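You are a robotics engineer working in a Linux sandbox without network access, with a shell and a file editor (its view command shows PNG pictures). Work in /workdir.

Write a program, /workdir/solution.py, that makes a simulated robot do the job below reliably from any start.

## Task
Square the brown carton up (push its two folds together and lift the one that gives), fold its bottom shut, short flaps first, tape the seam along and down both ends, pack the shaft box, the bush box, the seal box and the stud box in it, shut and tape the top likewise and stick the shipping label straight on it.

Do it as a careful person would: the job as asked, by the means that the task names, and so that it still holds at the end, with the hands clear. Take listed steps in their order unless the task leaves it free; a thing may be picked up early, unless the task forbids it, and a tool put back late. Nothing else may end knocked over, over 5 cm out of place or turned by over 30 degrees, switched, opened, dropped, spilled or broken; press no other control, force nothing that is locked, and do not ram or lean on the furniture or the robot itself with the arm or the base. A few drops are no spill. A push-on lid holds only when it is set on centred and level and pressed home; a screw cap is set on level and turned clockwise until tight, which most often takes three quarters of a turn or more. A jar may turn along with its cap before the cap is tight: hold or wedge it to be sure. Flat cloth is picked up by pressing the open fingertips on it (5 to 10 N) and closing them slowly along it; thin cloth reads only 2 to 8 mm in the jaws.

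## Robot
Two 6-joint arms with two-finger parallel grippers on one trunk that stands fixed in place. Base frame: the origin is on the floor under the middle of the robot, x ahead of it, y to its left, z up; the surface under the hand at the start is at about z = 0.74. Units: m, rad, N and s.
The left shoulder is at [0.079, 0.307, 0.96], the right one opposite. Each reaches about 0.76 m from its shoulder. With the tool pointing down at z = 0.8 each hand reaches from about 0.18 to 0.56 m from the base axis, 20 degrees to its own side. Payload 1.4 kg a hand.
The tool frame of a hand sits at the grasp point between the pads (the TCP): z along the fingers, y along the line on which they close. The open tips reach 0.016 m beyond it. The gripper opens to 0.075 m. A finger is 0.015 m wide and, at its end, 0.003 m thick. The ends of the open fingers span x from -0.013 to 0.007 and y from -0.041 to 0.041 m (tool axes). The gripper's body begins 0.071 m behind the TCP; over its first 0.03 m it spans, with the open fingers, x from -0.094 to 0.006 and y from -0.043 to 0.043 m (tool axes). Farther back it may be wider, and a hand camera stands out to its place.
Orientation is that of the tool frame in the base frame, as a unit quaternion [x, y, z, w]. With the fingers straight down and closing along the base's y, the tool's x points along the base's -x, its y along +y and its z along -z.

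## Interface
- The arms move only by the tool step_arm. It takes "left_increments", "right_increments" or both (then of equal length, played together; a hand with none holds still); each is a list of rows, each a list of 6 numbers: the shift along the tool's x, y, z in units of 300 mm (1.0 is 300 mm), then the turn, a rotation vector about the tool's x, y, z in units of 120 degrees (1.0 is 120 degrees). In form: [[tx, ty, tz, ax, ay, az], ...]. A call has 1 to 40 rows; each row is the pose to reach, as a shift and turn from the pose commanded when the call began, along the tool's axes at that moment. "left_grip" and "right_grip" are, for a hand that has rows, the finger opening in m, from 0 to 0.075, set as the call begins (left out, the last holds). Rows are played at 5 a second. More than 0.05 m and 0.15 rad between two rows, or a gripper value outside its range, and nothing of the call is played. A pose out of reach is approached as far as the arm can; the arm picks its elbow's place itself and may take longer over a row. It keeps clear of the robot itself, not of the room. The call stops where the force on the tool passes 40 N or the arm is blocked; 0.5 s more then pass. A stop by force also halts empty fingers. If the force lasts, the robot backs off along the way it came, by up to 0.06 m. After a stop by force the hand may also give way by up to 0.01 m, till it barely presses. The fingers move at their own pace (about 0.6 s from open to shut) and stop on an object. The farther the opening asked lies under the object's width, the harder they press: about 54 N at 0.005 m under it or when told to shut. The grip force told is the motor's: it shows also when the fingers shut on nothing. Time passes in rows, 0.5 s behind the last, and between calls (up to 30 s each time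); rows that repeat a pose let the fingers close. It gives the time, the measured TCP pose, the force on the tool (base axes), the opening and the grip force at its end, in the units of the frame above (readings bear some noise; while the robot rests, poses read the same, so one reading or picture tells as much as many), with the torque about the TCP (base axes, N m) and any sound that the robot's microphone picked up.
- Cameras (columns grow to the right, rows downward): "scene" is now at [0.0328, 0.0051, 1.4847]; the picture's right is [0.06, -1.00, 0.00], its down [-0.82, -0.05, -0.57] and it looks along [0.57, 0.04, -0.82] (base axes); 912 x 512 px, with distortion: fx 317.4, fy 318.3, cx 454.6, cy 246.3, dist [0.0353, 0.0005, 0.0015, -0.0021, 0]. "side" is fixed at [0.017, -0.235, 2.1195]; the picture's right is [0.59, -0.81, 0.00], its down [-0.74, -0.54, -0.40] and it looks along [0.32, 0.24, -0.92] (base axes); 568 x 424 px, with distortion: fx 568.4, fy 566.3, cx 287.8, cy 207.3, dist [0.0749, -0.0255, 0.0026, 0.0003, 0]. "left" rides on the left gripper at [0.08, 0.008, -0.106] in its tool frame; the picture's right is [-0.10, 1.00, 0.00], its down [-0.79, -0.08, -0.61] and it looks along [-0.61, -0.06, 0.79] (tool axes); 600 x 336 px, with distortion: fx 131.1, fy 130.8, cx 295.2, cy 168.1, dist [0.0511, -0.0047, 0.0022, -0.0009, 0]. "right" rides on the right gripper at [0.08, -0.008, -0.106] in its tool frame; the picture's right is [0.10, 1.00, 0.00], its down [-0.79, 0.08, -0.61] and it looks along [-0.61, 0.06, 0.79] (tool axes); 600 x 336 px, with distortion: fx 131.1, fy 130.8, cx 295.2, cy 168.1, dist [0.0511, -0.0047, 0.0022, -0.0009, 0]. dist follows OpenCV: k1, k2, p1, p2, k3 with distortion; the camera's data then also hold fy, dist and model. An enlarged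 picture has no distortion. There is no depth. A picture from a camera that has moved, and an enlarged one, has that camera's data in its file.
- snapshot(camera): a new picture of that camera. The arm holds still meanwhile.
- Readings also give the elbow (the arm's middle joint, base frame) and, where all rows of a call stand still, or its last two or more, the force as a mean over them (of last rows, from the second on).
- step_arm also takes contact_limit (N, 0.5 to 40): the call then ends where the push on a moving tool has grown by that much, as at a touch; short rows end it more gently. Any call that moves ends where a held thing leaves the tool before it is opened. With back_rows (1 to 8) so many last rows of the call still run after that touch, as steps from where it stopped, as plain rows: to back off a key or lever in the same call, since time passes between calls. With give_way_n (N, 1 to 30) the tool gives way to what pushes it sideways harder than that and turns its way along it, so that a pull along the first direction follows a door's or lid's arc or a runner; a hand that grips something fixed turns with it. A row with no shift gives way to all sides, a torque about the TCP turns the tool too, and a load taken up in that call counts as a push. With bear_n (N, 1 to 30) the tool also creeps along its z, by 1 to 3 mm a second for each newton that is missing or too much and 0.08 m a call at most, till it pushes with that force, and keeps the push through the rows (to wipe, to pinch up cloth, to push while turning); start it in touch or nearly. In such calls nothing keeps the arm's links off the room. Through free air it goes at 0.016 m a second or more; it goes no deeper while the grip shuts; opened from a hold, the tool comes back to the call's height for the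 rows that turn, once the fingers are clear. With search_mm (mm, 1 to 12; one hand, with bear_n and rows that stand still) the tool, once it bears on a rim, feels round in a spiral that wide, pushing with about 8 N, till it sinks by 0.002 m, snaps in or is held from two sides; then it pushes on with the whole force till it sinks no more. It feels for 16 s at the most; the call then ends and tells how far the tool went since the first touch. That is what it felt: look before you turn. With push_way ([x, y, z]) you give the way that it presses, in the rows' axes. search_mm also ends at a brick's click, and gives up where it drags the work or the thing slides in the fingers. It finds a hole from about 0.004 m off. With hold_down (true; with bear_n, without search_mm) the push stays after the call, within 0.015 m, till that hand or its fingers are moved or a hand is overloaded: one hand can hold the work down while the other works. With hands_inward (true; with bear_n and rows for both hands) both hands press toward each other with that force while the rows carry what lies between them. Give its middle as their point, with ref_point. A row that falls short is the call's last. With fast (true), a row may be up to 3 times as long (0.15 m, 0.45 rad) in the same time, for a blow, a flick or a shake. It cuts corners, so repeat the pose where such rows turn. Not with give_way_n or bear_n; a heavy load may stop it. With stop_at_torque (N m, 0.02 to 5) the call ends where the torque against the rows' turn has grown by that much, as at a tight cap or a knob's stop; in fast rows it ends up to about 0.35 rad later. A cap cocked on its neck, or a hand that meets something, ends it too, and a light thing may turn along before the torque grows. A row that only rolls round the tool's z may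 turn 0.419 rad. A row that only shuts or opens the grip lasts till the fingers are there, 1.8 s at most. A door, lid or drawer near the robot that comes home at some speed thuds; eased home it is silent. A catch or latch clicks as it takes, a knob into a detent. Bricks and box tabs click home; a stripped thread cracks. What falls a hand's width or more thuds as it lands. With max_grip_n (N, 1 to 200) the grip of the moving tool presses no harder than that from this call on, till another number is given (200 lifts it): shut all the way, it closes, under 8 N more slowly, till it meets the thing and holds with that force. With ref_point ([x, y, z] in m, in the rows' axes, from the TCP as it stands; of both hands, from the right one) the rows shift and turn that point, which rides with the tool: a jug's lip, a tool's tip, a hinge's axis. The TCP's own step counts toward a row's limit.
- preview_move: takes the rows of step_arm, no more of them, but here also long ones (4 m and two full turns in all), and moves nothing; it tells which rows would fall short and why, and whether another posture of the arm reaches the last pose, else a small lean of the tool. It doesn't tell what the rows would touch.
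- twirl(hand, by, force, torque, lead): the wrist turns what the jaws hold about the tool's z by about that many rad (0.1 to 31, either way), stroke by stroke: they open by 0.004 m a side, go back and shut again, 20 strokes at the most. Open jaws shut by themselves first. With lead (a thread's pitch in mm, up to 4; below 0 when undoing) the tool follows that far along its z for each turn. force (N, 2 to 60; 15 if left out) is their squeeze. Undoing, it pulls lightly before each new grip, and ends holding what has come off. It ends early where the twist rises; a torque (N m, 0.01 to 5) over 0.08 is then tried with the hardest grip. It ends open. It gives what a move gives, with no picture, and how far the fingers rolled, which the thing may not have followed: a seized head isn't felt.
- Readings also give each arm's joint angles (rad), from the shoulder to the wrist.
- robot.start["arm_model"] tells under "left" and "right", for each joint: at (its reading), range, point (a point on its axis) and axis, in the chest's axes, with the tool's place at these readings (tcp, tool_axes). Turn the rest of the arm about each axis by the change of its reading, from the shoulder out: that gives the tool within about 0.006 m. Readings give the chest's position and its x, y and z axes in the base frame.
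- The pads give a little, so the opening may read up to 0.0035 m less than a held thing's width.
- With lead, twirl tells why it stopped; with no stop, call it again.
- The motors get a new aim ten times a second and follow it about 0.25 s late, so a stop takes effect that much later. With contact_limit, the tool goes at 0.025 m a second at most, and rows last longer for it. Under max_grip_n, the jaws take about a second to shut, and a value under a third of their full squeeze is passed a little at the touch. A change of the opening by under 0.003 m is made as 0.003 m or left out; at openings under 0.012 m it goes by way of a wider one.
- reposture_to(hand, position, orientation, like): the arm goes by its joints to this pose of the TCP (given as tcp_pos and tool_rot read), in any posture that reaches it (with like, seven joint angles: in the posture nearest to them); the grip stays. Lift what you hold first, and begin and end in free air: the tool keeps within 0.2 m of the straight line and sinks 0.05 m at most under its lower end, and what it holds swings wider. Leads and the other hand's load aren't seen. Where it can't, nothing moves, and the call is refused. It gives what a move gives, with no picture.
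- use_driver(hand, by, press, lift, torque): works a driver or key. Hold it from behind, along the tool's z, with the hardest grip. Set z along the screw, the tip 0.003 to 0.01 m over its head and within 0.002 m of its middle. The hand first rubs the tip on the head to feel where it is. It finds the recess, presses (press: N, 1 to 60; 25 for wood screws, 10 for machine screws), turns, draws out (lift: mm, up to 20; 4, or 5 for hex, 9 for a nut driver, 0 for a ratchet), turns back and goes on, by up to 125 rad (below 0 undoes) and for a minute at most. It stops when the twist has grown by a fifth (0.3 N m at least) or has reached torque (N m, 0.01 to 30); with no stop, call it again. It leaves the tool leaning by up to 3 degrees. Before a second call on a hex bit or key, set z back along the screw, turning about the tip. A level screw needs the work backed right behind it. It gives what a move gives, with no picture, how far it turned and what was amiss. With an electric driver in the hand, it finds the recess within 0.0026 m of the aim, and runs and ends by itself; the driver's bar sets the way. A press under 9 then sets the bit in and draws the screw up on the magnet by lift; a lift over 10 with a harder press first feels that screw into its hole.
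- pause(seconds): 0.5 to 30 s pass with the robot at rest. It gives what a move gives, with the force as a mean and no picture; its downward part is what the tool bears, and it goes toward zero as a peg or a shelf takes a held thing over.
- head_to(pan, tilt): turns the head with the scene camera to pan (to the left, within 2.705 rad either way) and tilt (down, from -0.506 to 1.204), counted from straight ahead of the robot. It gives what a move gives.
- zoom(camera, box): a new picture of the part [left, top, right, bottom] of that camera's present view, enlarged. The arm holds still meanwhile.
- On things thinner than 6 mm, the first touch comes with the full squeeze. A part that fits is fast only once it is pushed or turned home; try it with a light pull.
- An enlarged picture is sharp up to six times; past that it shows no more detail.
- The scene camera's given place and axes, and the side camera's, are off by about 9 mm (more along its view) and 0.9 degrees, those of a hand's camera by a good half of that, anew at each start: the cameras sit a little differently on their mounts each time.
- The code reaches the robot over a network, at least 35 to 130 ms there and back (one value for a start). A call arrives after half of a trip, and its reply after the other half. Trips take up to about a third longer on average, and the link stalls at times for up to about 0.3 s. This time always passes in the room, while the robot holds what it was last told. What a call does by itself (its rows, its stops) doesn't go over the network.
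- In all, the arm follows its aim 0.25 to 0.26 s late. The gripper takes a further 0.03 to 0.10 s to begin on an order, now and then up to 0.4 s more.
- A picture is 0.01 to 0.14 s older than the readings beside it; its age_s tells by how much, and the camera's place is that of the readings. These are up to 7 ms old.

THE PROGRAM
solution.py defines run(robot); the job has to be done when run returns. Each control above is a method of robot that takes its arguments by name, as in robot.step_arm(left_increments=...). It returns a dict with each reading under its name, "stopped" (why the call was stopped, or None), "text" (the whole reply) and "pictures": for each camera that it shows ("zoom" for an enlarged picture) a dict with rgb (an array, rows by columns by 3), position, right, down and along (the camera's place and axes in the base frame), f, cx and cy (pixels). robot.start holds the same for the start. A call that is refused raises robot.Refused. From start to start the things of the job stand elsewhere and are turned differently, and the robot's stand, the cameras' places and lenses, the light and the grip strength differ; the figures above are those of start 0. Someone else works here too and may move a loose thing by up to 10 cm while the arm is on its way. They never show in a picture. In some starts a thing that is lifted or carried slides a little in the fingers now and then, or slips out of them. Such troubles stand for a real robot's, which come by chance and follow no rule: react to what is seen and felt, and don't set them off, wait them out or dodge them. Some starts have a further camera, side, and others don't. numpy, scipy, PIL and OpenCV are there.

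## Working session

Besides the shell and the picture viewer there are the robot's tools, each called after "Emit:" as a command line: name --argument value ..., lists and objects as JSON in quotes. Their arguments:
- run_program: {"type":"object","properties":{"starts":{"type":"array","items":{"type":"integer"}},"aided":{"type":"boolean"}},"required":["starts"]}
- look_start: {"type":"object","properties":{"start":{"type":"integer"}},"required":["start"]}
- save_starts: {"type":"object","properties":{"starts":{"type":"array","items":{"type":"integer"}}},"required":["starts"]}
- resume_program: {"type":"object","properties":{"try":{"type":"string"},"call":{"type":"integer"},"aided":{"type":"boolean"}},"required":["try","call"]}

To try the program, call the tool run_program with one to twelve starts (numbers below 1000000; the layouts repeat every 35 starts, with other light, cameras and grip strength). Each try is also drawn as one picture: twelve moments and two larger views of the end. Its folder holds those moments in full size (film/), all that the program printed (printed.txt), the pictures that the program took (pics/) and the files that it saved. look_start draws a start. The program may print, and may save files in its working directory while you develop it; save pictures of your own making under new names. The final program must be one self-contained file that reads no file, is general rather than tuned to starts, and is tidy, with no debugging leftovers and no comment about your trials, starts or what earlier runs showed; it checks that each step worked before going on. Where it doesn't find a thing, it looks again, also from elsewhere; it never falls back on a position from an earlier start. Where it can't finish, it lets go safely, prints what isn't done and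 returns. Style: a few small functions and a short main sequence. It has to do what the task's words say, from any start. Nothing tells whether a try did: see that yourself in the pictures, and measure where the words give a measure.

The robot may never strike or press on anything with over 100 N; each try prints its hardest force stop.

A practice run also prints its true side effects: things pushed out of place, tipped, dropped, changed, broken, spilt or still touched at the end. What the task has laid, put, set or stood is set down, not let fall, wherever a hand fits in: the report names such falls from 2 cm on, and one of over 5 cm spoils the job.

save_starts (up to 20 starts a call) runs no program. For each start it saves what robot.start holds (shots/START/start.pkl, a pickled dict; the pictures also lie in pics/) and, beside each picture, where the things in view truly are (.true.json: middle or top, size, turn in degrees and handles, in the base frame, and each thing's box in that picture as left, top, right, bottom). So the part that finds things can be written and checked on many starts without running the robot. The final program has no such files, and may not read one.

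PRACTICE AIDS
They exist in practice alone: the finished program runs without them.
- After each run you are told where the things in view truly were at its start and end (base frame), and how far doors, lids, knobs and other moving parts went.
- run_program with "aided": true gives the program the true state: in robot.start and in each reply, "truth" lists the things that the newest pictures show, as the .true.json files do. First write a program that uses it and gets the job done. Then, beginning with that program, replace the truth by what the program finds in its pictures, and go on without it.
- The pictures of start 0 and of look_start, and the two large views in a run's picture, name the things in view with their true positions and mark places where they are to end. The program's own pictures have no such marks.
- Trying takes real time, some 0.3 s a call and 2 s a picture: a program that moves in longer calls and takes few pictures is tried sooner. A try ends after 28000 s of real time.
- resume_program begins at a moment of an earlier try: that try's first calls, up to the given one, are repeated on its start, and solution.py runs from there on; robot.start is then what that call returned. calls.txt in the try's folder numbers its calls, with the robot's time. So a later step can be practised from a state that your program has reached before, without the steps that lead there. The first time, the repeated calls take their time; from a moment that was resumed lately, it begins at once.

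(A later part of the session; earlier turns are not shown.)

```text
start 165: the program ran to its end; ended at 1257 s after 727 calls; force stops 0; side effects: none; picture: runs/088_start165/film.png
truly, at the start (base frame, m): brown carton middle [0.394, 0.114, 0.742], turned -89.0 degrees; shaft box middle [0.53, 0.379, 0.765], turned 103.0 degrees; brown carton inside top [0.35, 0.113, 0.828], turned -89.0 degrees; bush box middle [0.416, 0.335, 0.757], turned 81.0 degrees; seal box middle [0.228, 0.384, 0.753], turned -143.0 degrees; stud box middle [0.369, 0.455, 0.754], turned -50.0 degrees; shipping label middle [0.344, -0.486, 0.815], turned -102.0 degrees; brown carton back bottom flap middle [0.304, -0.058, 0.752], turned to 0.0 degrees (shut 90.0, open 0.0); brown carton back wall middle [0.398, -0.056, 0.752], turned to 178.0 degrees (shut 90.0, open 0.0); brown carton front bottom flap middle [0.3, 0.111, 0.742], turned to 0.0 degrees (shut 90.0, open 0.0); brown carton left bottom flap middle [0.304, 0.147, 0.749], turned to 0.0 degrees (shut 90.0, open 0.0); brown carton left wall middle [0.393, 0.149, 0.749], turned to 2.0 degrees (shut 90.0, open 0.0); brown carton back top flap middle [0.492, -0.054, 0.752], turned to 0.0 degrees (shut 90.0, open 0.0); brown carton front top flap middle [0.488, 0.116, 0.742], turned to 0.0 degrees (shut 90.0, open 0.0); brown carton left top flap middle [0.483, 0.151, 0.749], turned to 0.0 degrees (shut 90.0, open 0.0); red tape gun middle [0.444, -0.252, 0.769], turned 19.0 degrees
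truly, at the end (base frame, m): brown carton middle [0.366, -0.155, 0.876], turned -40.0 degrees; shaft box middle [0.576, 0.418, 0.765], turned 86.0 degrees; brown carton inside top [0.422, -0.088, 0.921], turned -40.0 degrees; bush box middle [0.279, 0.469, 0.757], turned -63.0 degrees; seal box middle [0.228, 0.384, 0.753], turned -143.0 degrees; stud box middle [0.352, 0.375, 0.754], turned -93.0 degrees; shipping label middle [0.344, -0.486, 0.815], turned -102.0 degrees; red tape gun middle [0.351, -0.612, 0.769], turned 169.0 degrees; label feeder middle [0.369, -0.491, 0.777], turned -102.0 degrees
truly, parts that move: brown carton back bottom flap turns from 90 (shut) to 0 (open) degrees: 0 at the start, -0.7 to 90.6 on the way, 53.4 at the end; brown carton back wall turns from 90 (shut) to 0 (open) degrees: 178 at the start, 45 to 178 on the way, 92.3 at the end; brown carton front bottom flap turns from 90 (shut) to 0 (open) degrees: 0 at the start, -2.7 to 13.7 on the way, -1 at the end; brown carton left bottom flap turns from 90 (shut) to 0 (open) degrees: 0 at the start, 0 to 159 on the way, 96.6 at the end; brown carton left wall turns from 90 (shut) to 0 (open) degrees: 2 at the start, 2 to 135 on the way, 87.7 at the end; brown carton back top flap turns from 90 (shut) to 0 (open) degrees: 0 at the start, -0.6 to 3.2 on the way, 2 at the end; brown carton front top flap turns from 90 (shut) to 0 (open) degrees: 0 at the start, -1.7 to 5.3 on the way, 1.5 at the end; brown carton left top flap turns from 90 (shut) to 0 (open) degrees: 0 at the start, 0 to 3 on the way, 1 at the end
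Once more: the long flaps would not stay down.
Once more: the long flaps would not stay down.

start 167: the program ran to its end; ended at 1503 s after 935 calls; force stops 0; side effects: none; picture: runs/088_start167/film.png
truly, at the start (base frame, m): shaft box middle [0.393, 0.534, 0.765], turned 113.0 degrees; brown carton inside top [0.45, 0.185, 0.828], turned -100.0 degrees; bush box middle [0.55, 0.394, 0.757], turned 161.0 degrees; seal box middle [0.676, 0.43, 0.753], turned 67.0 degrees; stud box middle [0.338, 0.366, 0.754], turned -103.0 degrees; shipping label middle [0.448, -0.386, 0.815], turned -121.0 degrees; brown carton back bottom flap middle [0.373, 0.026, 0.752], turned to 0.0 degrees (shut 90.0, open 0.0); brown carton left bottom flap middle [0.411, 0.227, 0.749], turned to 0.0 degrees (shut 90.0, open 0.0); brown carton front bottom flap middle [0.401, 0.193, 0.742], turned to 0.0 degrees (shut 90.0, open 0.0); brown carton back wall middle [0.466, 0.01, 0.752], turned to 178.0 degrees (shut 90.0, open 0.0); brown carton left wall middle [0.499, 0.213, 0.749], turned to 2.0 degrees (shut 90.0, open 0.0); brown carton back top flap middle [0.558, -0.005, 0.752], turned to 0.0 degrees (shut 90.0, open 0.0); red tape gun middle [0.504, -0.187, 0.769], turned -4.0 degrees; brown carton left top flap middle [0.588, 0.198, 0.749], turned to 0.0 degrees (shut 90.0, open 0.0); brown carton front top flap middle [0.586, 0.162, 0.742], turned to 0.0 degrees (shut 90.0, open 0.0)
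truly, at the end (base frame, m): brown carton middle [0.479, 0.126, 0.792], turned -25.0 degrees; shaft box middle [0.524, 0.055, 0.772], turned 152.0 degrees; brown carton inside top [0.443, 0.047, 0.748], turned -25.0 degrees; bush box middle [0.502, -0.016, 0.764], turned 155.0 degrees; seal box middle [0.438, 0.034, 0.756], turned 180.0 degrees; stud box middle [0.394, -0.009, 0.762], turned 155.0 degrees; shipping label middle [0.428, 0.001, 0.845], turned -112.0 degrees; label feeder middle [0.47, -0.399, 0.777], turned -122.0 degrees
truly, parts that move: brown carton back bottom flap turns from 90 (shut) to 0 (open) degrees: 0 at the start, 0 to 90.7 on the way, 90 at the end; brown carton left bottom flap turns from 90 (shut) to 0 (open) degrees: 0 at the start, 0 to 155.3 on the way, 89.7 at the end; brown carton front bottom flap turns from 90 (shut) to 0 (open) degrees: 0 at the start, 0 to 90.6 on the way, 90 at the end; brown carton back wall turns from 90 (shut) to 0 (open) degrees: 178 at the start, 45 to 178 on the way, 90.1 at the end; brown carton left wall turns from 90 (shut) to 0 (open) degrees: 2 at the start, 2 to 135 on the way, 89.9 at the end; brown carton back top flap turns from 90 (shut) to 0 (open) degrees: 0 at the start, -3 to 90.3 on the way, 90.2 at the end; brown carton left top flap turns from 90 (shut) to 0 (open) degrees: 0 at the start, -1.4 to 133.8 on the way, 89.9 at the end; brown carton front top flap turns from 90 (shut) to 0 (open) degrees: 0 at the start, -4.8 to 90.3 on the way, 90.1 at the end

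start 170: the program ran to its end; ended at 785 s after 495 calls; force stops 0; side effects: none; picture: runs/088_start170/film.png
truly, at the start (base frame, m): shaft box middle [0.654, 0.459, 0.765], turned -24.0 degrees; brown carton inside top [0.384, 0.193, 0.828], turned -86.0 degrees; bush box middle [0.478, 0.417, 0.757], turned 154.0 degrees; seal box middle [0.654, 0.271, 0.753], turned 64.0 degrees; stud box middle [0.383, 0.38, 0.754], turned -67.0 degrees; shipping label middle [0.457, -0.391, 0.815], turned -94.0 degrees; brown carton back bottom flap middle [0.346, 0.021, 0.752], turned to 0.0 degrees (shut 90.0, open 0.0); brown carton back wall middle [0.44, 0.027, 0.752], turned to 178.0 degrees (shut 90.0, open 0.0); brown carton front bottom flap middle [0.335, 0.19, 0.742], turned to 0.0 degrees (shut 90.0, open 0.0); brown carton left bottom flap middle [0.336, 0.225, 0.749], turned to 0.0 degrees (shut 90.0, open 0.0); brown carton back top flap middle [0.533, 0.033, 0.752], turned to 0.0 degrees (shut 90.0, open 0.0); brown carton left wall middle [0.426, 0.231, 0.749], turned to 2.0 degrees (shut 90.0, open 0.0); red tape gun middle [0.519, -0.171, 0.769], turned -11.0 degrees; brown carton front top flap middle [0.522, 0.203, 0.742], turned to 0.0 degrees (shut 90.0, open 0.0); brown carton left top flap middle [0.516, 0.237, 0.749], turned to 0.0 degrees (shut 90.0, open 0.0)
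truly, at the end (base frame, m): brown carton middle [0.524, 0.081, 0.915], turned -78.0 degrees; shaft box middle [0.654, 0.459, 0.765], turned -24.0 degrees; brown carton inside top [0.568, 0.09, 0.829], turned -78.0 degrees; bush box middle [0.547, 0.396, 0.757], turned 120.0 degrees; seal box middle [0.588, 0.305, 0.753], turned 64.0 degrees; stud box middle [0.4, 0.554, 0.754], turned -29.0 degrees; shipping label middle [0.457, -0.391, 0.815], turned -94.0 degrees; red tape gun middle [0.406, -0.534, 0.769], turned 134.0 degrees; label feeder middle [0.483, -0.392, 0.777], turned -94.0 degrees
truly, parts that move: brown carton back bottom flap turns from 90 (shut) to 0 (open) degrees: 0 at the start, 0 to 90.5 on the way, 90.3 at the end; brown carton back wall turns from 90 (shut) to 0 (open) degrees: 178 at the start, 46.1 to 178 on the way, 92.2 at the end; brown carton front bottom flap turns from 90 (shut) to 0 (open) degrees: 0 at the start, 0 to 90.3 on the way, 90.2 at the end; brown carton left bottom flap turns from 90 (shut) to 0 (open) degrees: 0 at the start, 0 to 150.7 on the way, 90.7 at the end; brown carton back top flap turns from 90 (shut) to 0 (open) degrees: 0 at the start, -2 to 2.4 on the way, 0.5 at the end; brown carton left wall turns from 90 (shut) to 0 (open) degrees: 2 at the start, 2 to 133.9 on the way, 87.8 at the end; brown carton front top flap turns from 90 (shut) to 0 (open) degrees: 0 at the start, -3.6 to 5.7 on the way, -0.3 at the end; brown carton left top flap turns from 90 (shut) to 0 (open) degrees: 0 at the start, -2.5 to 9 on the way, 1.3 at the end
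Once more: the carton is not to be seen as it should be.
Once more: the carton is not to be seen as it should be.

start 171: the program ran to its end; ended at 1296 s after 824 calls; force stops 0; side effects: none; picture: runs/088_start171/film.png
truly, at the start (base frame, m): shaft box middle [0.648, 0.315, 0.765], turned 13.0 degrees; brown carton inside top [0.313, 0.167, 0.828], turned -90.0 degrees; bush box middle [0.5, 0.406, 0.757], turned 10.0 degrees; seal box middle [0.57, 0.203, 0.753], turned 54.0 degrees; stud box middle [0.367, 0.39, 0.754], turned -4.0 degrees; shipping label middle [0.3, -0.462, 0.815], turned -118.0 degrees; brown carton back bottom flap middle [0.265, -0.003, 0.752], turned to 0.0 degrees (shut 90.0, open 0.0); brown carton back wall middle [0.359, -0.002, 0.752], turned to 178.0 degrees (shut 90.0, open 0.0); brown carton left bottom flap middle [0.267, 0.202, 0.749], turned to 0.0 degrees (shut 90.0, open 0.0); brown carton left wall middle [0.357, 0.203, 0.749], turned to 2.0 degrees (shut 90.0, open 0.0); brown carton front bottom flap middle [0.264, 0.167, 0.742], turned to 0.0 degrees (shut 90.0, open 0.0); brown carton back top flap middle [0.452, -0.001, 0.752], turned to 0.0 degrees (shut 90.0, open 0.0); brown carton left top flap middle [0.447, 0.204, 0.749], turned to 0.0 degrees (shut 90.0, open 0.0); brown carton front top flap middle [0.451, 0.168, 0.742], turned to 0.0 degrees (shut 90.0, open 0.0); red tape gun middle [0.48, -0.273, 0.769], turned 5.0 degrees
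truly, at the end (base frame, m): brown carton middle [0.527, 0.134, 0.792], turned -84.0 degrees; shaft box middle [0.487, 0.07, 0.772], turned -92.0 degrees; brown carton inside top [0.441, 0.126, 0.748], turned -84.0 degrees; bush box middle [0.412, 0.052, 0.764], turned -86.0 degrees; seal box middle [0.464, 0.165, 0.76], turned 97.0 degrees; shipping label middle [0.394, 0.114, 0.845], turned 0.0 degrees; label feeder middle [0.323, -0.474, 0.777], turned -118.0 degrees
truly, parts that move: brown carton back bottom flap turns from 90 (shut) to 0 (open) degrees: 0 at the start, -0.5 to 90.5 on the way, 90 at the end; brown carton back wall turns from 90 (shut) to 0 (open) degrees: 178 at the start, 45 to 178 on the way, 90.4 at the end; brown carton left bottom flap turns from 90 (shut) to 0 (open) degrees: 0 at the start, 0 to 162.1 on the way, 89.7 at the end; brown carton left wall turns from 90 (shut) to 0 (open) degrees: 2 at the start, 2 to 135 on the way, 89.6 at the end; brown carton front bottom flap turns from 90 (shut) to 0 (open) degrees: 0 at the start, -0.4 to 90.5 on the way, 90 at the end; brown carton back top flap turns from 90 (shut) to 0 (open) degrees: 0 at the start, -2.5 to 90.3 on the way, 90.2 at the end; brown carton left top flap turns from 90 (shut) to 0 (open) degrees: 0 at the start, -9.9 to 137.4 on the way, 89.9 at the end; brown carton front top flap turns from 90 (shut) to 0 (open) degrees: 0 at the start, -3.6 to 90.3 on the way, 90.1 at the end

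start 173: the program ran to its end; ended at 1481 s after 971 calls; force stops 0; side effects: none; picture: runs/088_start173/film.png
truly, at the start (base frame, m): shaft box middle [0.555, 0.318, 0.765], turned 157.0 degrees; brown carton inside top [0.473, 0.142, 0.828], turned -110.0 degrees; bush box middle [0.264, 0.23, 0.757], turned 143.0 degrees; seal box middle [0.392, 0.317, 0.753], turned -61.0 degrees; stud box middle [0.287, 0.332, 0.754], turned 115.0 degrees; shipping label middle [0.454, -0.544, 0.815], turned -94.0 degrees; brown carton back bottom flap middle [0.369, -0.001, 0.752], turned to 0.0 degrees (shut 90.0, open 0.0); brown carton left bottom flap middle [0.443, 0.19, 0.749], turned to 0.0 degrees (shut 90.0, open 0.0); brown carton front bottom flap middle [0.427, 0.159, 0.742], turned to 0.0 degrees (shut 90.0, open 0.0); brown carton back wall middle [0.457, -0.033, 0.752], turned to 178.0 degrees (shut 90.0, open 0.0); brown carton left wall middle [0.527, 0.16, 0.749], turned to 2.0 degrees (shut 90.0, open 0.0); brown carton back top flap middle [0.545, -0.065, 0.752], turned to 0.0 degrees (shut 90.0, open 0.0); brown carton left top flap middle [0.612, 0.129, 0.749], turned to 0.0 degrees (shut 90.0, open 0.0); red tape gun middle [0.436, -0.314, 0.769], turned 7.0 degrees; brown carton front top flap middle [0.603, 0.095, 0.742], turned to 0.0 degrees (shut 90.0, open 0.0)
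truly, at the end (base frame, m): brown carton middle [0.524, 0.072, 0.792], turned -31.0 degrees; shaft box middle [0.55, 0.003, 0.772], turned 141.0 degrees; bush box middle [0.521, -0.068, 0.764], turned 148.0 degrees; seal box middle [0.47, 0.032, 0.759], turned 156.0 degrees; stud box middle [0.425, -0.015, 0.761], turned 149.0 degrees; shipping label middle [0.451, -0.044, 0.846], turned -117.0 degrees; label feeder middle [0.48, -0.545, 0.777], turned -94.0 degrees
truly, parts that move: brown carton back bottom flap turns from 90 (shut) to 0 (open) degrees: 0 at the start, -0.3 to 90.5 on the way, 90 at the end; brown carton left bottom flap turns from 90 (shut) to 0 (open) degrees: 0 at the start, 0 to 160 on the way, 89.7 at the end; brown carton front bottom flap turns from 90 (shut) to 0 (open) degrees: 0 at the start, -0.5 to 90.5 on the way, 90 at the end; brown carton back wall turns from 90 (shut) to 0 (open) degrees: 178 at the start, 45 to 178 on the way, 90.4 at the end; brown carton left wall turns from 90 (shut) to 0 (open) degrees: 2 at the start, 2 to 135 on the way, 89.6 at the end; brown carton back top flap turns from 90 (shut) to 0 (open) degrees: 0 at the start, -1.2 to 90.3 on the way, 90.2 at the end; brown carton left top flap turns from 90 (shut) to 0 (open) degrees: 0 at the start, -8.3 to 137.1 on the way, 89.9 at the end; brown carton front top flap turns from 90 (shut) to 0 (open) degrees: 0 at the start, -2.6 to 90.3 on the way, 90.2 at the end
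Once more: the label could not be laid straight.
Once more: the label could not be laid straight.

start 175: the program ran to its end; ended at 1639 s after 1028 calls; force stops 1, the hardest at 40 N; side effects: spares carton back top is still touched; picture: runs/088_start175/film.png
truly, at the start (base frame, m): brown carton middle [0.417, 0.197, 0.742], turned -67.0 degrees; shaft box middle [0.715, 0.475, 0.765], turned -147.0 degrees; brown carton inside top [0.376, 0.18, 0.828], turned -67.0 degrees; bush box middle [0.51, 0.473, 0.757], turned -128.0 degrees; seal box middle [0.417, 0.453, 0.753], turned 148.0 degrees; stud box middle [0.338, 0.418, 0.754], turned -80.0 degrees; shipping label middle [0.44, -0.34, 0.815], turned -119.0 degrees; brown carton back bottom flap middle [0.396, 0.004, 0.752], turned to 0.0 degrees (shut 90.0, open 0.0); brown carton front bottom flap middle [0.33, 0.161, 0.742], turned to 0.0 degrees (shut 90.0, open 0.0); brown carton back wall middle [0.482, 0.04, 0.752], turned to 178.0 degrees (shut 90.0, open 0.0); brown carton left bottom flap middle [0.32, 0.195, 0.749], turned to 0.0 degrees (shut 90.0, open 0.0); brown carton left wall middle [0.403, 0.229, 0.749], turned to 2.0 degrees (shut 90.0, open 0.0); red tape gun middle [0.501, -0.158, 0.769], turned 14.0 degrees; brown carton back top flap middle [0.569, 0.076, 0.752], turned to 0.0 degrees (shut 90.0, open 0.0); brown carton front top flap middle [0.503, 0.233, 0.742], turned to 0.0 degrees (shut 90.0, open 0.0); brown carton left top flap middle [0.486, 0.264, 0.749], turned to 0.0 degrees (shut 90.0, open 0.0)
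truly, at the end (base frame, m): brown carton middle [0.479, 0.09, 0.792], turned -54.0 degrees; shaft box middle [0.443, -0.024, 0.772], turned 125.0 degrees; brown carton inside top [0.408, 0.039, 0.748], turned -54.0 degrees; bush box middle [0.405, -0.06, 0.764], turned 125.0 degrees; seal box middle [0.365, 0.024, 0.759], turned 167.0 degrees; stud box middle [0.358, 0.021, 0.786], turned -62.0 degrees; shipping label middle [0.44, -0.34, 0.815], turned -119.0 degrees; brown carton right top flap middle [0.454, -0.025, 0.839], turned to 90.0 degrees (shut 90.0, open 0.0); brown carton left top flap middle [0.362, 0.103, 0.839], turned to 90.0 degrees (shut 90.0, open 0.0); brown carton left wall middle [0.337, 0.138, 0.792], turned to 89.9 degrees (shut 90.0, open 0.0); brown carton right wall middle [0.479, -0.06, 0.792], turned to 89.9 degrees (shut 90.0, open 0.0); brown carton back top flap middle [0.373, 0.013, 0.843], turned to 90.2 degrees (shut 90.0, open 0.0); brown carton front top flap middle [0.444, 0.064, 0.843], turned to 90.2 degrees (shut 90.0, open 0.0); brown carton left bottom flap middle [0.362, 0.103, 0.745], turned to 89.7 degrees (shut 90.0, open 0.0); brown carton back wall middle [0.338, -0.012, 0.792], turned to 90.1 degrees (shut 90.0, open 0.0); brown carton back bottom flap middle [0.373, 0.013, 0.742], turned to 90.0 degrees (shut 90.0, open 0.0)
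truly, parts that move: brown carton back bottom flap turns from 90 (shut) to 0 (open) degrees: 0 at the start, 0 to 90.7 on the way, 90 at the end; brown carton front bottom flap turns from 90 (shut) to 0 (open) degrees: 0 at the start, 0 to 90.6 on the way, 90 at the end; brown carton back wall turns from 90 (shut) to 0 (open) degrees: 178 at the start, 45 to 178 on the way, 90.1 at the end; brown carton left bottom flap turns from 90 (shut) to 0 (open) degrees: 0 at the start, 0 to 160.5 on the way, 89.7 at the end; brown carton left wall turns from 90 (shut) to 0 (open) degrees: 2 at the start, 2 to 135 on the way, 89.9 at the end; brown carton back top flap turns from 90 (shut) to 0 (open) degrees: 0 at the start, -3.5 to 90.3 on the way, 90.2 at the end; brown carton front top flap turns from 90 (shut) to 0 (open) degrees: 0 at the start, -5.1 to 90.3 on the way, 90.2 at the end; brown carton left top flap turns from 90 (shut) to 0 (open) degrees: 0 at the start, -5.5 to 116.1 on the way, 90 at the end

start 177: the program ran to its end; ended at 1660 s after 990 calls; force stops 0; side effects: spares carton back top is still touched; sp gun is still touched; picture: runs/088_start177/film.png
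truly, at the start (base frame, m): shaft box middle [0.681, 0.296, 0.765], turned 139.0 degrees; brown carton inside top [0.415, 0.095, 0.828], turned -90.0 degrees; bush box middle [0.307, 0.292, 0.757], turned 116.0 degrees; seal box middle [0.398, 0.308, 0.753], turned 94.0 degrees; stud box middle [0.508, 0.398, 0.754], turned -13.0 degrees; shipping label middle [0.415, -0.46, 0.815], turned -90.0 degrees; brown carton back bottom flap middle [0.366, -0.075, 0.752], turned to 0.0 degrees (shut 90.0, open 0.0); brown carton front bottom flap middle [0.366, 0.095, 0.742], turned to 0.0 degrees (shut 90.0, open 0.0); brown carton left bottom flap middle [0.37, 0.13, 0.749], turned to 0.0 degrees (shut 90.0, open 0.0); brown carton back wall middle [0.46, -0.075, 0.752], turned to 178.0 degrees (shut 90.0, open 0.0); brown carton left wall middle [0.46, 0.13, 0.749], turned to 2.0 degrees (shut 90.0, open 0.0); brown carton left top flap middle [0.55, 0.13, 0.749], turned to 0.0 degrees (shut 90.0, open 0.0); brown carton back top flap middle [0.554, -0.075, 0.752], turned to 0.0 degrees (shut 90.0, open 0.0); brown carton front top flap middle [0.554, 0.095, 0.742], turned to 0.0 degrees (shut 90.0, open 0.0); red tape gun middle [0.479, -0.301, 0.769], turned 2.0 degrees
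truly, at the end (base frame, m): brown carton middle [0.523, 0.14, 0.792], turned -21.0 degrees; shaft box middle [0.489, 0.099, 0.772], turned 155.0 degrees; brown carton inside top [0.492, 0.059, 0.748], turned -21.0 degrees; bush box middle [0.558, 0.006, 0.764], turned -24.0 degrees; seal box middle [0.439, 0.076, 0.772], turned -24.0 degrees; stud box middle [0.435, 0.043, 0.761], turned -20.0 degrees; shipping label middle [0.415, -0.46, 0.815], turned -90.0 degrees; brown carton left top flap middle [0.42, 0.086, 0.839], turned to 90.0 degrees (shut 90.0, open 0.0); brown carton left wall middle [0.379, 0.101, 0.792], turned to 89.1 degrees (shut 90.0, open 0.0); red tape gun middle [0.678, -0.013, 1.019], turned 123.0 degrees; brown carton front top flap middle [0.508, 0.099, 0.843], turned to 89.5 degrees (shut 90.0, open 0.0); brown carton back top flap middle [0.479, 0.017, 0.843], turned to 90.3 degrees (shut 90.0, open 0.0); brown carton left bottom flap middle [0.42, 0.086, 0.745], turned to 89.7 degrees (shut 90.0, open 0.0); brown carton back wall middle [0.464, -0.024, 0.792], turned to 90.9 degrees (shut 90.0, open 0.0); brown carton front bottom flap middle [0.508, 0.099, 0.742], turned to 90.0 degrees (shut 90.0, open 0.0); brown carton back bottom flap middle [0.479, 0.017, 0.742], turned to 90.0 degrees (shut 90.0, open 0.0)
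truly, parts that move: brown carton back bottom flap turns from 90 (shut) to 0 (open) degrees: 0 at the start, 0 to 90.5 on the way, 90 at the end; brown carton front bottom flap turns from 90 (shut) to 0 (open) degrees: 0 at the start, 0 to 90.7 on the way, 90 at the end; brown carton left bottom flap turns from 90 (shut) to 0 (open) degrees: 0 at the start, 0 to 165.8 on the way, 89.7 at the end; brown carton back wall turns from 90 (shut) to 0 (open) degrees: 178 at the start, 45 to 178 on the way, 90.9 at the end; brown carton left wall turns from 90 (shut) to 0 (open) degrees: 2 at the start, 2 to 135 on the way, 89.1 at the end; brown carton left top flap turns from 90 (shut) to 0 (open) degrees: 0 at the start, -2.7 to 117.2 on the way, 90 at the end; brown carton back top flap turns from 90 (shut) to 0 (open) degrees: 0 at the start, -2.7 to 90.3 on the way, 90.3 at the end; brown carton front top flap turns from 90 (shut) to 0 (open) degrees: 0 at the start, -4.8 to 90.3 on the way, 89.5 at the end
Once more: the roller missed the carton.

start 181: the program ran to its end; ended at 1495 s after 938 calls; force stops 0; side effects: none; picture: runs/088_start181/film.png
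truly, at the start (base frame, m): shaft box middle [0.479, 0.432, 0.765], turned -83.0 degrees; brown carton inside top [0.32, 0.234, 0.828], turned -105.0 degrees; bush box middle [0.274, 0.5, 0.757], turned 47.0 degrees; seal box middle [0.569, 0.23, 0.753], turned -88.0 degrees; stud box middle [0.194, 0.22, 0.754], turned -98.0 degrees; shipping label middle [0.304, -0.387, 0.815], turned -68.0 degrees; brown carton back wall middle [0.32, 0.058, 0.752], turned to 178.0 degrees (shut 90.0, open 0.0); brown carton left bottom flap middle [0.284, 0.279, 0.749], turned to 0.0 degrees (shut 90.0, open 0.0); brown carton back bottom flap middle [0.229, 0.082, 0.752], turned to 0.0 degrees (shut 90.0, open 0.0); brown carton front bottom flap middle [0.272, 0.246, 0.742], turned to 0.0 degrees (shut 90.0, open 0.0); brown carton left wall middle [0.372, 0.257, 0.749], turned to 2.0 degrees (shut 90.0, open 0.0); brown carton back top flap middle [0.411, 0.035, 0.752], turned to 0.0 degrees (shut 90.0, open 0.0); brown carton left top flap middle [0.459, 0.234, 0.749], turned to 0.0 degrees (shut 90.0, open 0.0); brown carton front top flap middle [0.454, 0.199, 0.742], turned to 0.0 degrees (shut 90.0, open 0.0); red tape gun middle [0.462, -0.2, 0.769], turned 8.0 degrees; label feeder middle [0.328, -0.377, 0.777], turned -68.0 degrees
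truly, at the end (base frame, m): brown carton middle [0.501, 0.131, 0.792], turned -12.0 degrees; shaft box middle [0.55, 0.074, 0.772], turned -18.0 degrees; bush box middle [0.545, 0.0, 0.764], turned -15.0 degrees; seal box middle [0.452, 0.082, 0.76], turned 172.0 degrees; stud box middle [0.449, 0.012, 0.76], turned 170.0 degrees; shipping label middle [0.462, 0.006, 0.845], turned -102.0 degrees; label feeder middle [0.328, -0.377, 0.777], turned -68.0 degrees
truly, parts that move: brown carton back wall turns from 90 (shut) to 0 (open) degrees: 178 at the start, 48.9 to 178 on the way, 90.3 at the end; brown carton left bottom flap turns from 90 (shut) to 0 (open) degrees: 0 at the start, 0 to 158.9 on the way, 89.7 at the end; brown carton back bottom flap turns from 90 (shut) to 0 (open) degrees: 0 at the start, 0 to 90.5 on the way, 90 at the end; brown carton front bottom flap turns from 90 (shut) to 0 (open) degrees: 0 at the start, 0 to 90.4 on the way, 90 at the end; brown carton left wall turns from 90 (shut) to 0 (open) degrees: 2 at the start, 2 to 131.1 on the way, 89.7 at the end; brown carton back top flap turns from 90 (shut) to 0 (open) degrees: 0 at the start, 0 to 90.3 on the way, 90.2 at the end; brown carton left top flap turns from 90 (shut) to 0 (open) degrees: 0 at the start, -7.6 to 137.1 on the way, 89.9 at the end; brown carton front top flap turns from 90 (shut) to 0 (open) degrees: 0 at the start, -1.5 to 90.3 on the way, 89.8 at the end

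start 183: the program ran to its end; ended at 1634 s after 977 calls; force stops 1, the hardest at 40 N; side effects: none; picture: runs/088_start183/film.png
truly, at the start (base frame, m): shaft box middle [0.653, 0.43, 0.765], turned -118.0 degrees; brown carton inside top [0.415, 0.195, 0.828], turned -90.0 degrees; bush box middle [0.531, 0.497, 0.757], turned 56.0 degrees; seal box middle [0.632, 0.137, 0.753], turned 178.0 degrees; stud box middle [0.337, 0.442, 0.754], turned 111.0 degrees; shipping label middle [0.415, -0.36, 0.815], turned -90.0 degrees; label feeder middle [0.441, -0.36, 0.777], turned -90.0 degrees; brown carton left bottom flap middle [0.37, 0.23, 0.749], turned to 0.0 degrees (shut 90.0, open 0.0); brown carton left wall middle [0.46, 0.23, 0.749], turned to 2.0 degrees (shut 90.0, open 0.0); brown carton front bottom flap middle [0.366, 0.195, 0.742], turned to 0.0 degrees (shut 90.0, open 0.0); red tape gun middle [0.479, -0.201, 0.769], turned 2.0 degrees; brown carton left top flap middle [0.55, 0.23, 0.749], turned to 0.0 degrees (shut 90.0, open 0.0); brown carton front top flap middle [0.554, 0.195, 0.742], turned to 0.0 degrees (shut 90.0, open 0.0); brown carton back bottom flap middle [0.366, 0.025, 0.752], turned to 0.0 degrees (shut 90.0, open 0.0); brown carton back wall middle [0.46, 0.025, 0.752], turned to 178.0 degrees (shut 90.0, open 0.0); brown carton right bottom flap middle [0.37, -0.01, 0.745], turned to -0.0 degrees (shut 90.0, open 0.0)
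truly, at the end (base frame, m): brown carton middle [0.513, 0.111, 0.792], turned -27.0 degrees; shaft box middle [0.549, 0.042, 0.772], turned 142.0 degrees; brown carton inside top [0.474, 0.033, 0.748], turned -27.0 degrees; bush box middle [0.52, -0.03, 0.764], turned -30.0 degrees; seal box middle [0.458, 0.056, 0.759], turned -16.0 degrees; stud box middle [0.414, 0.014, 0.763], turned 163.0 degrees; shipping label middle [0.452, -0.006, 0.845], turned -116.0 degrees; label feeder middle [0.441, -0.36, 0.777], turned -90.0 degrees
truly, parts that move: brown carton left bottom flap turns from 90 (shut) to 0 (open) degrees: 0 at the start, 0 to 163.1 on the way, 89.7 at the end; brown carton left wall turns from 90 (shut) to 0 (open) degrees: 2 at the start, 2 to 135 on the way, 89.6 at the end; brown carton front bottom flap turns from 90 (shut) to 0 (open) degrees: 0 at the start, 0 to 90.5 on the way, 90 at the end; brown carton left top flap turns from 90 (shut) to 0 (open) degrees: 0 at the start, -8.6 to 133.6 on the way, 89.9 at the end; brown carton front top flap turns from 90 (shut) to 0 (open) degrees: 0 at the start, -5.7 to 90.3 on the way, 90.2 at the end; brown carton back bottom flap turns from 90 (shut) to 0 (open) degrees: 0 at the start, 0 to 90.4 on the way, 90 at the end; brown carton back wall turns from 90 (shut) to 0 (open) degrees: 178 at the start, 45 to 178 on the way, 90.4 at the end; brown carton right bottom flap turns from 90 (shut) to 0 (open) degrees: -0 at the start, -0 to 154 on the way, 89.7 at the end
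Once more: the roller missed the carton.
```

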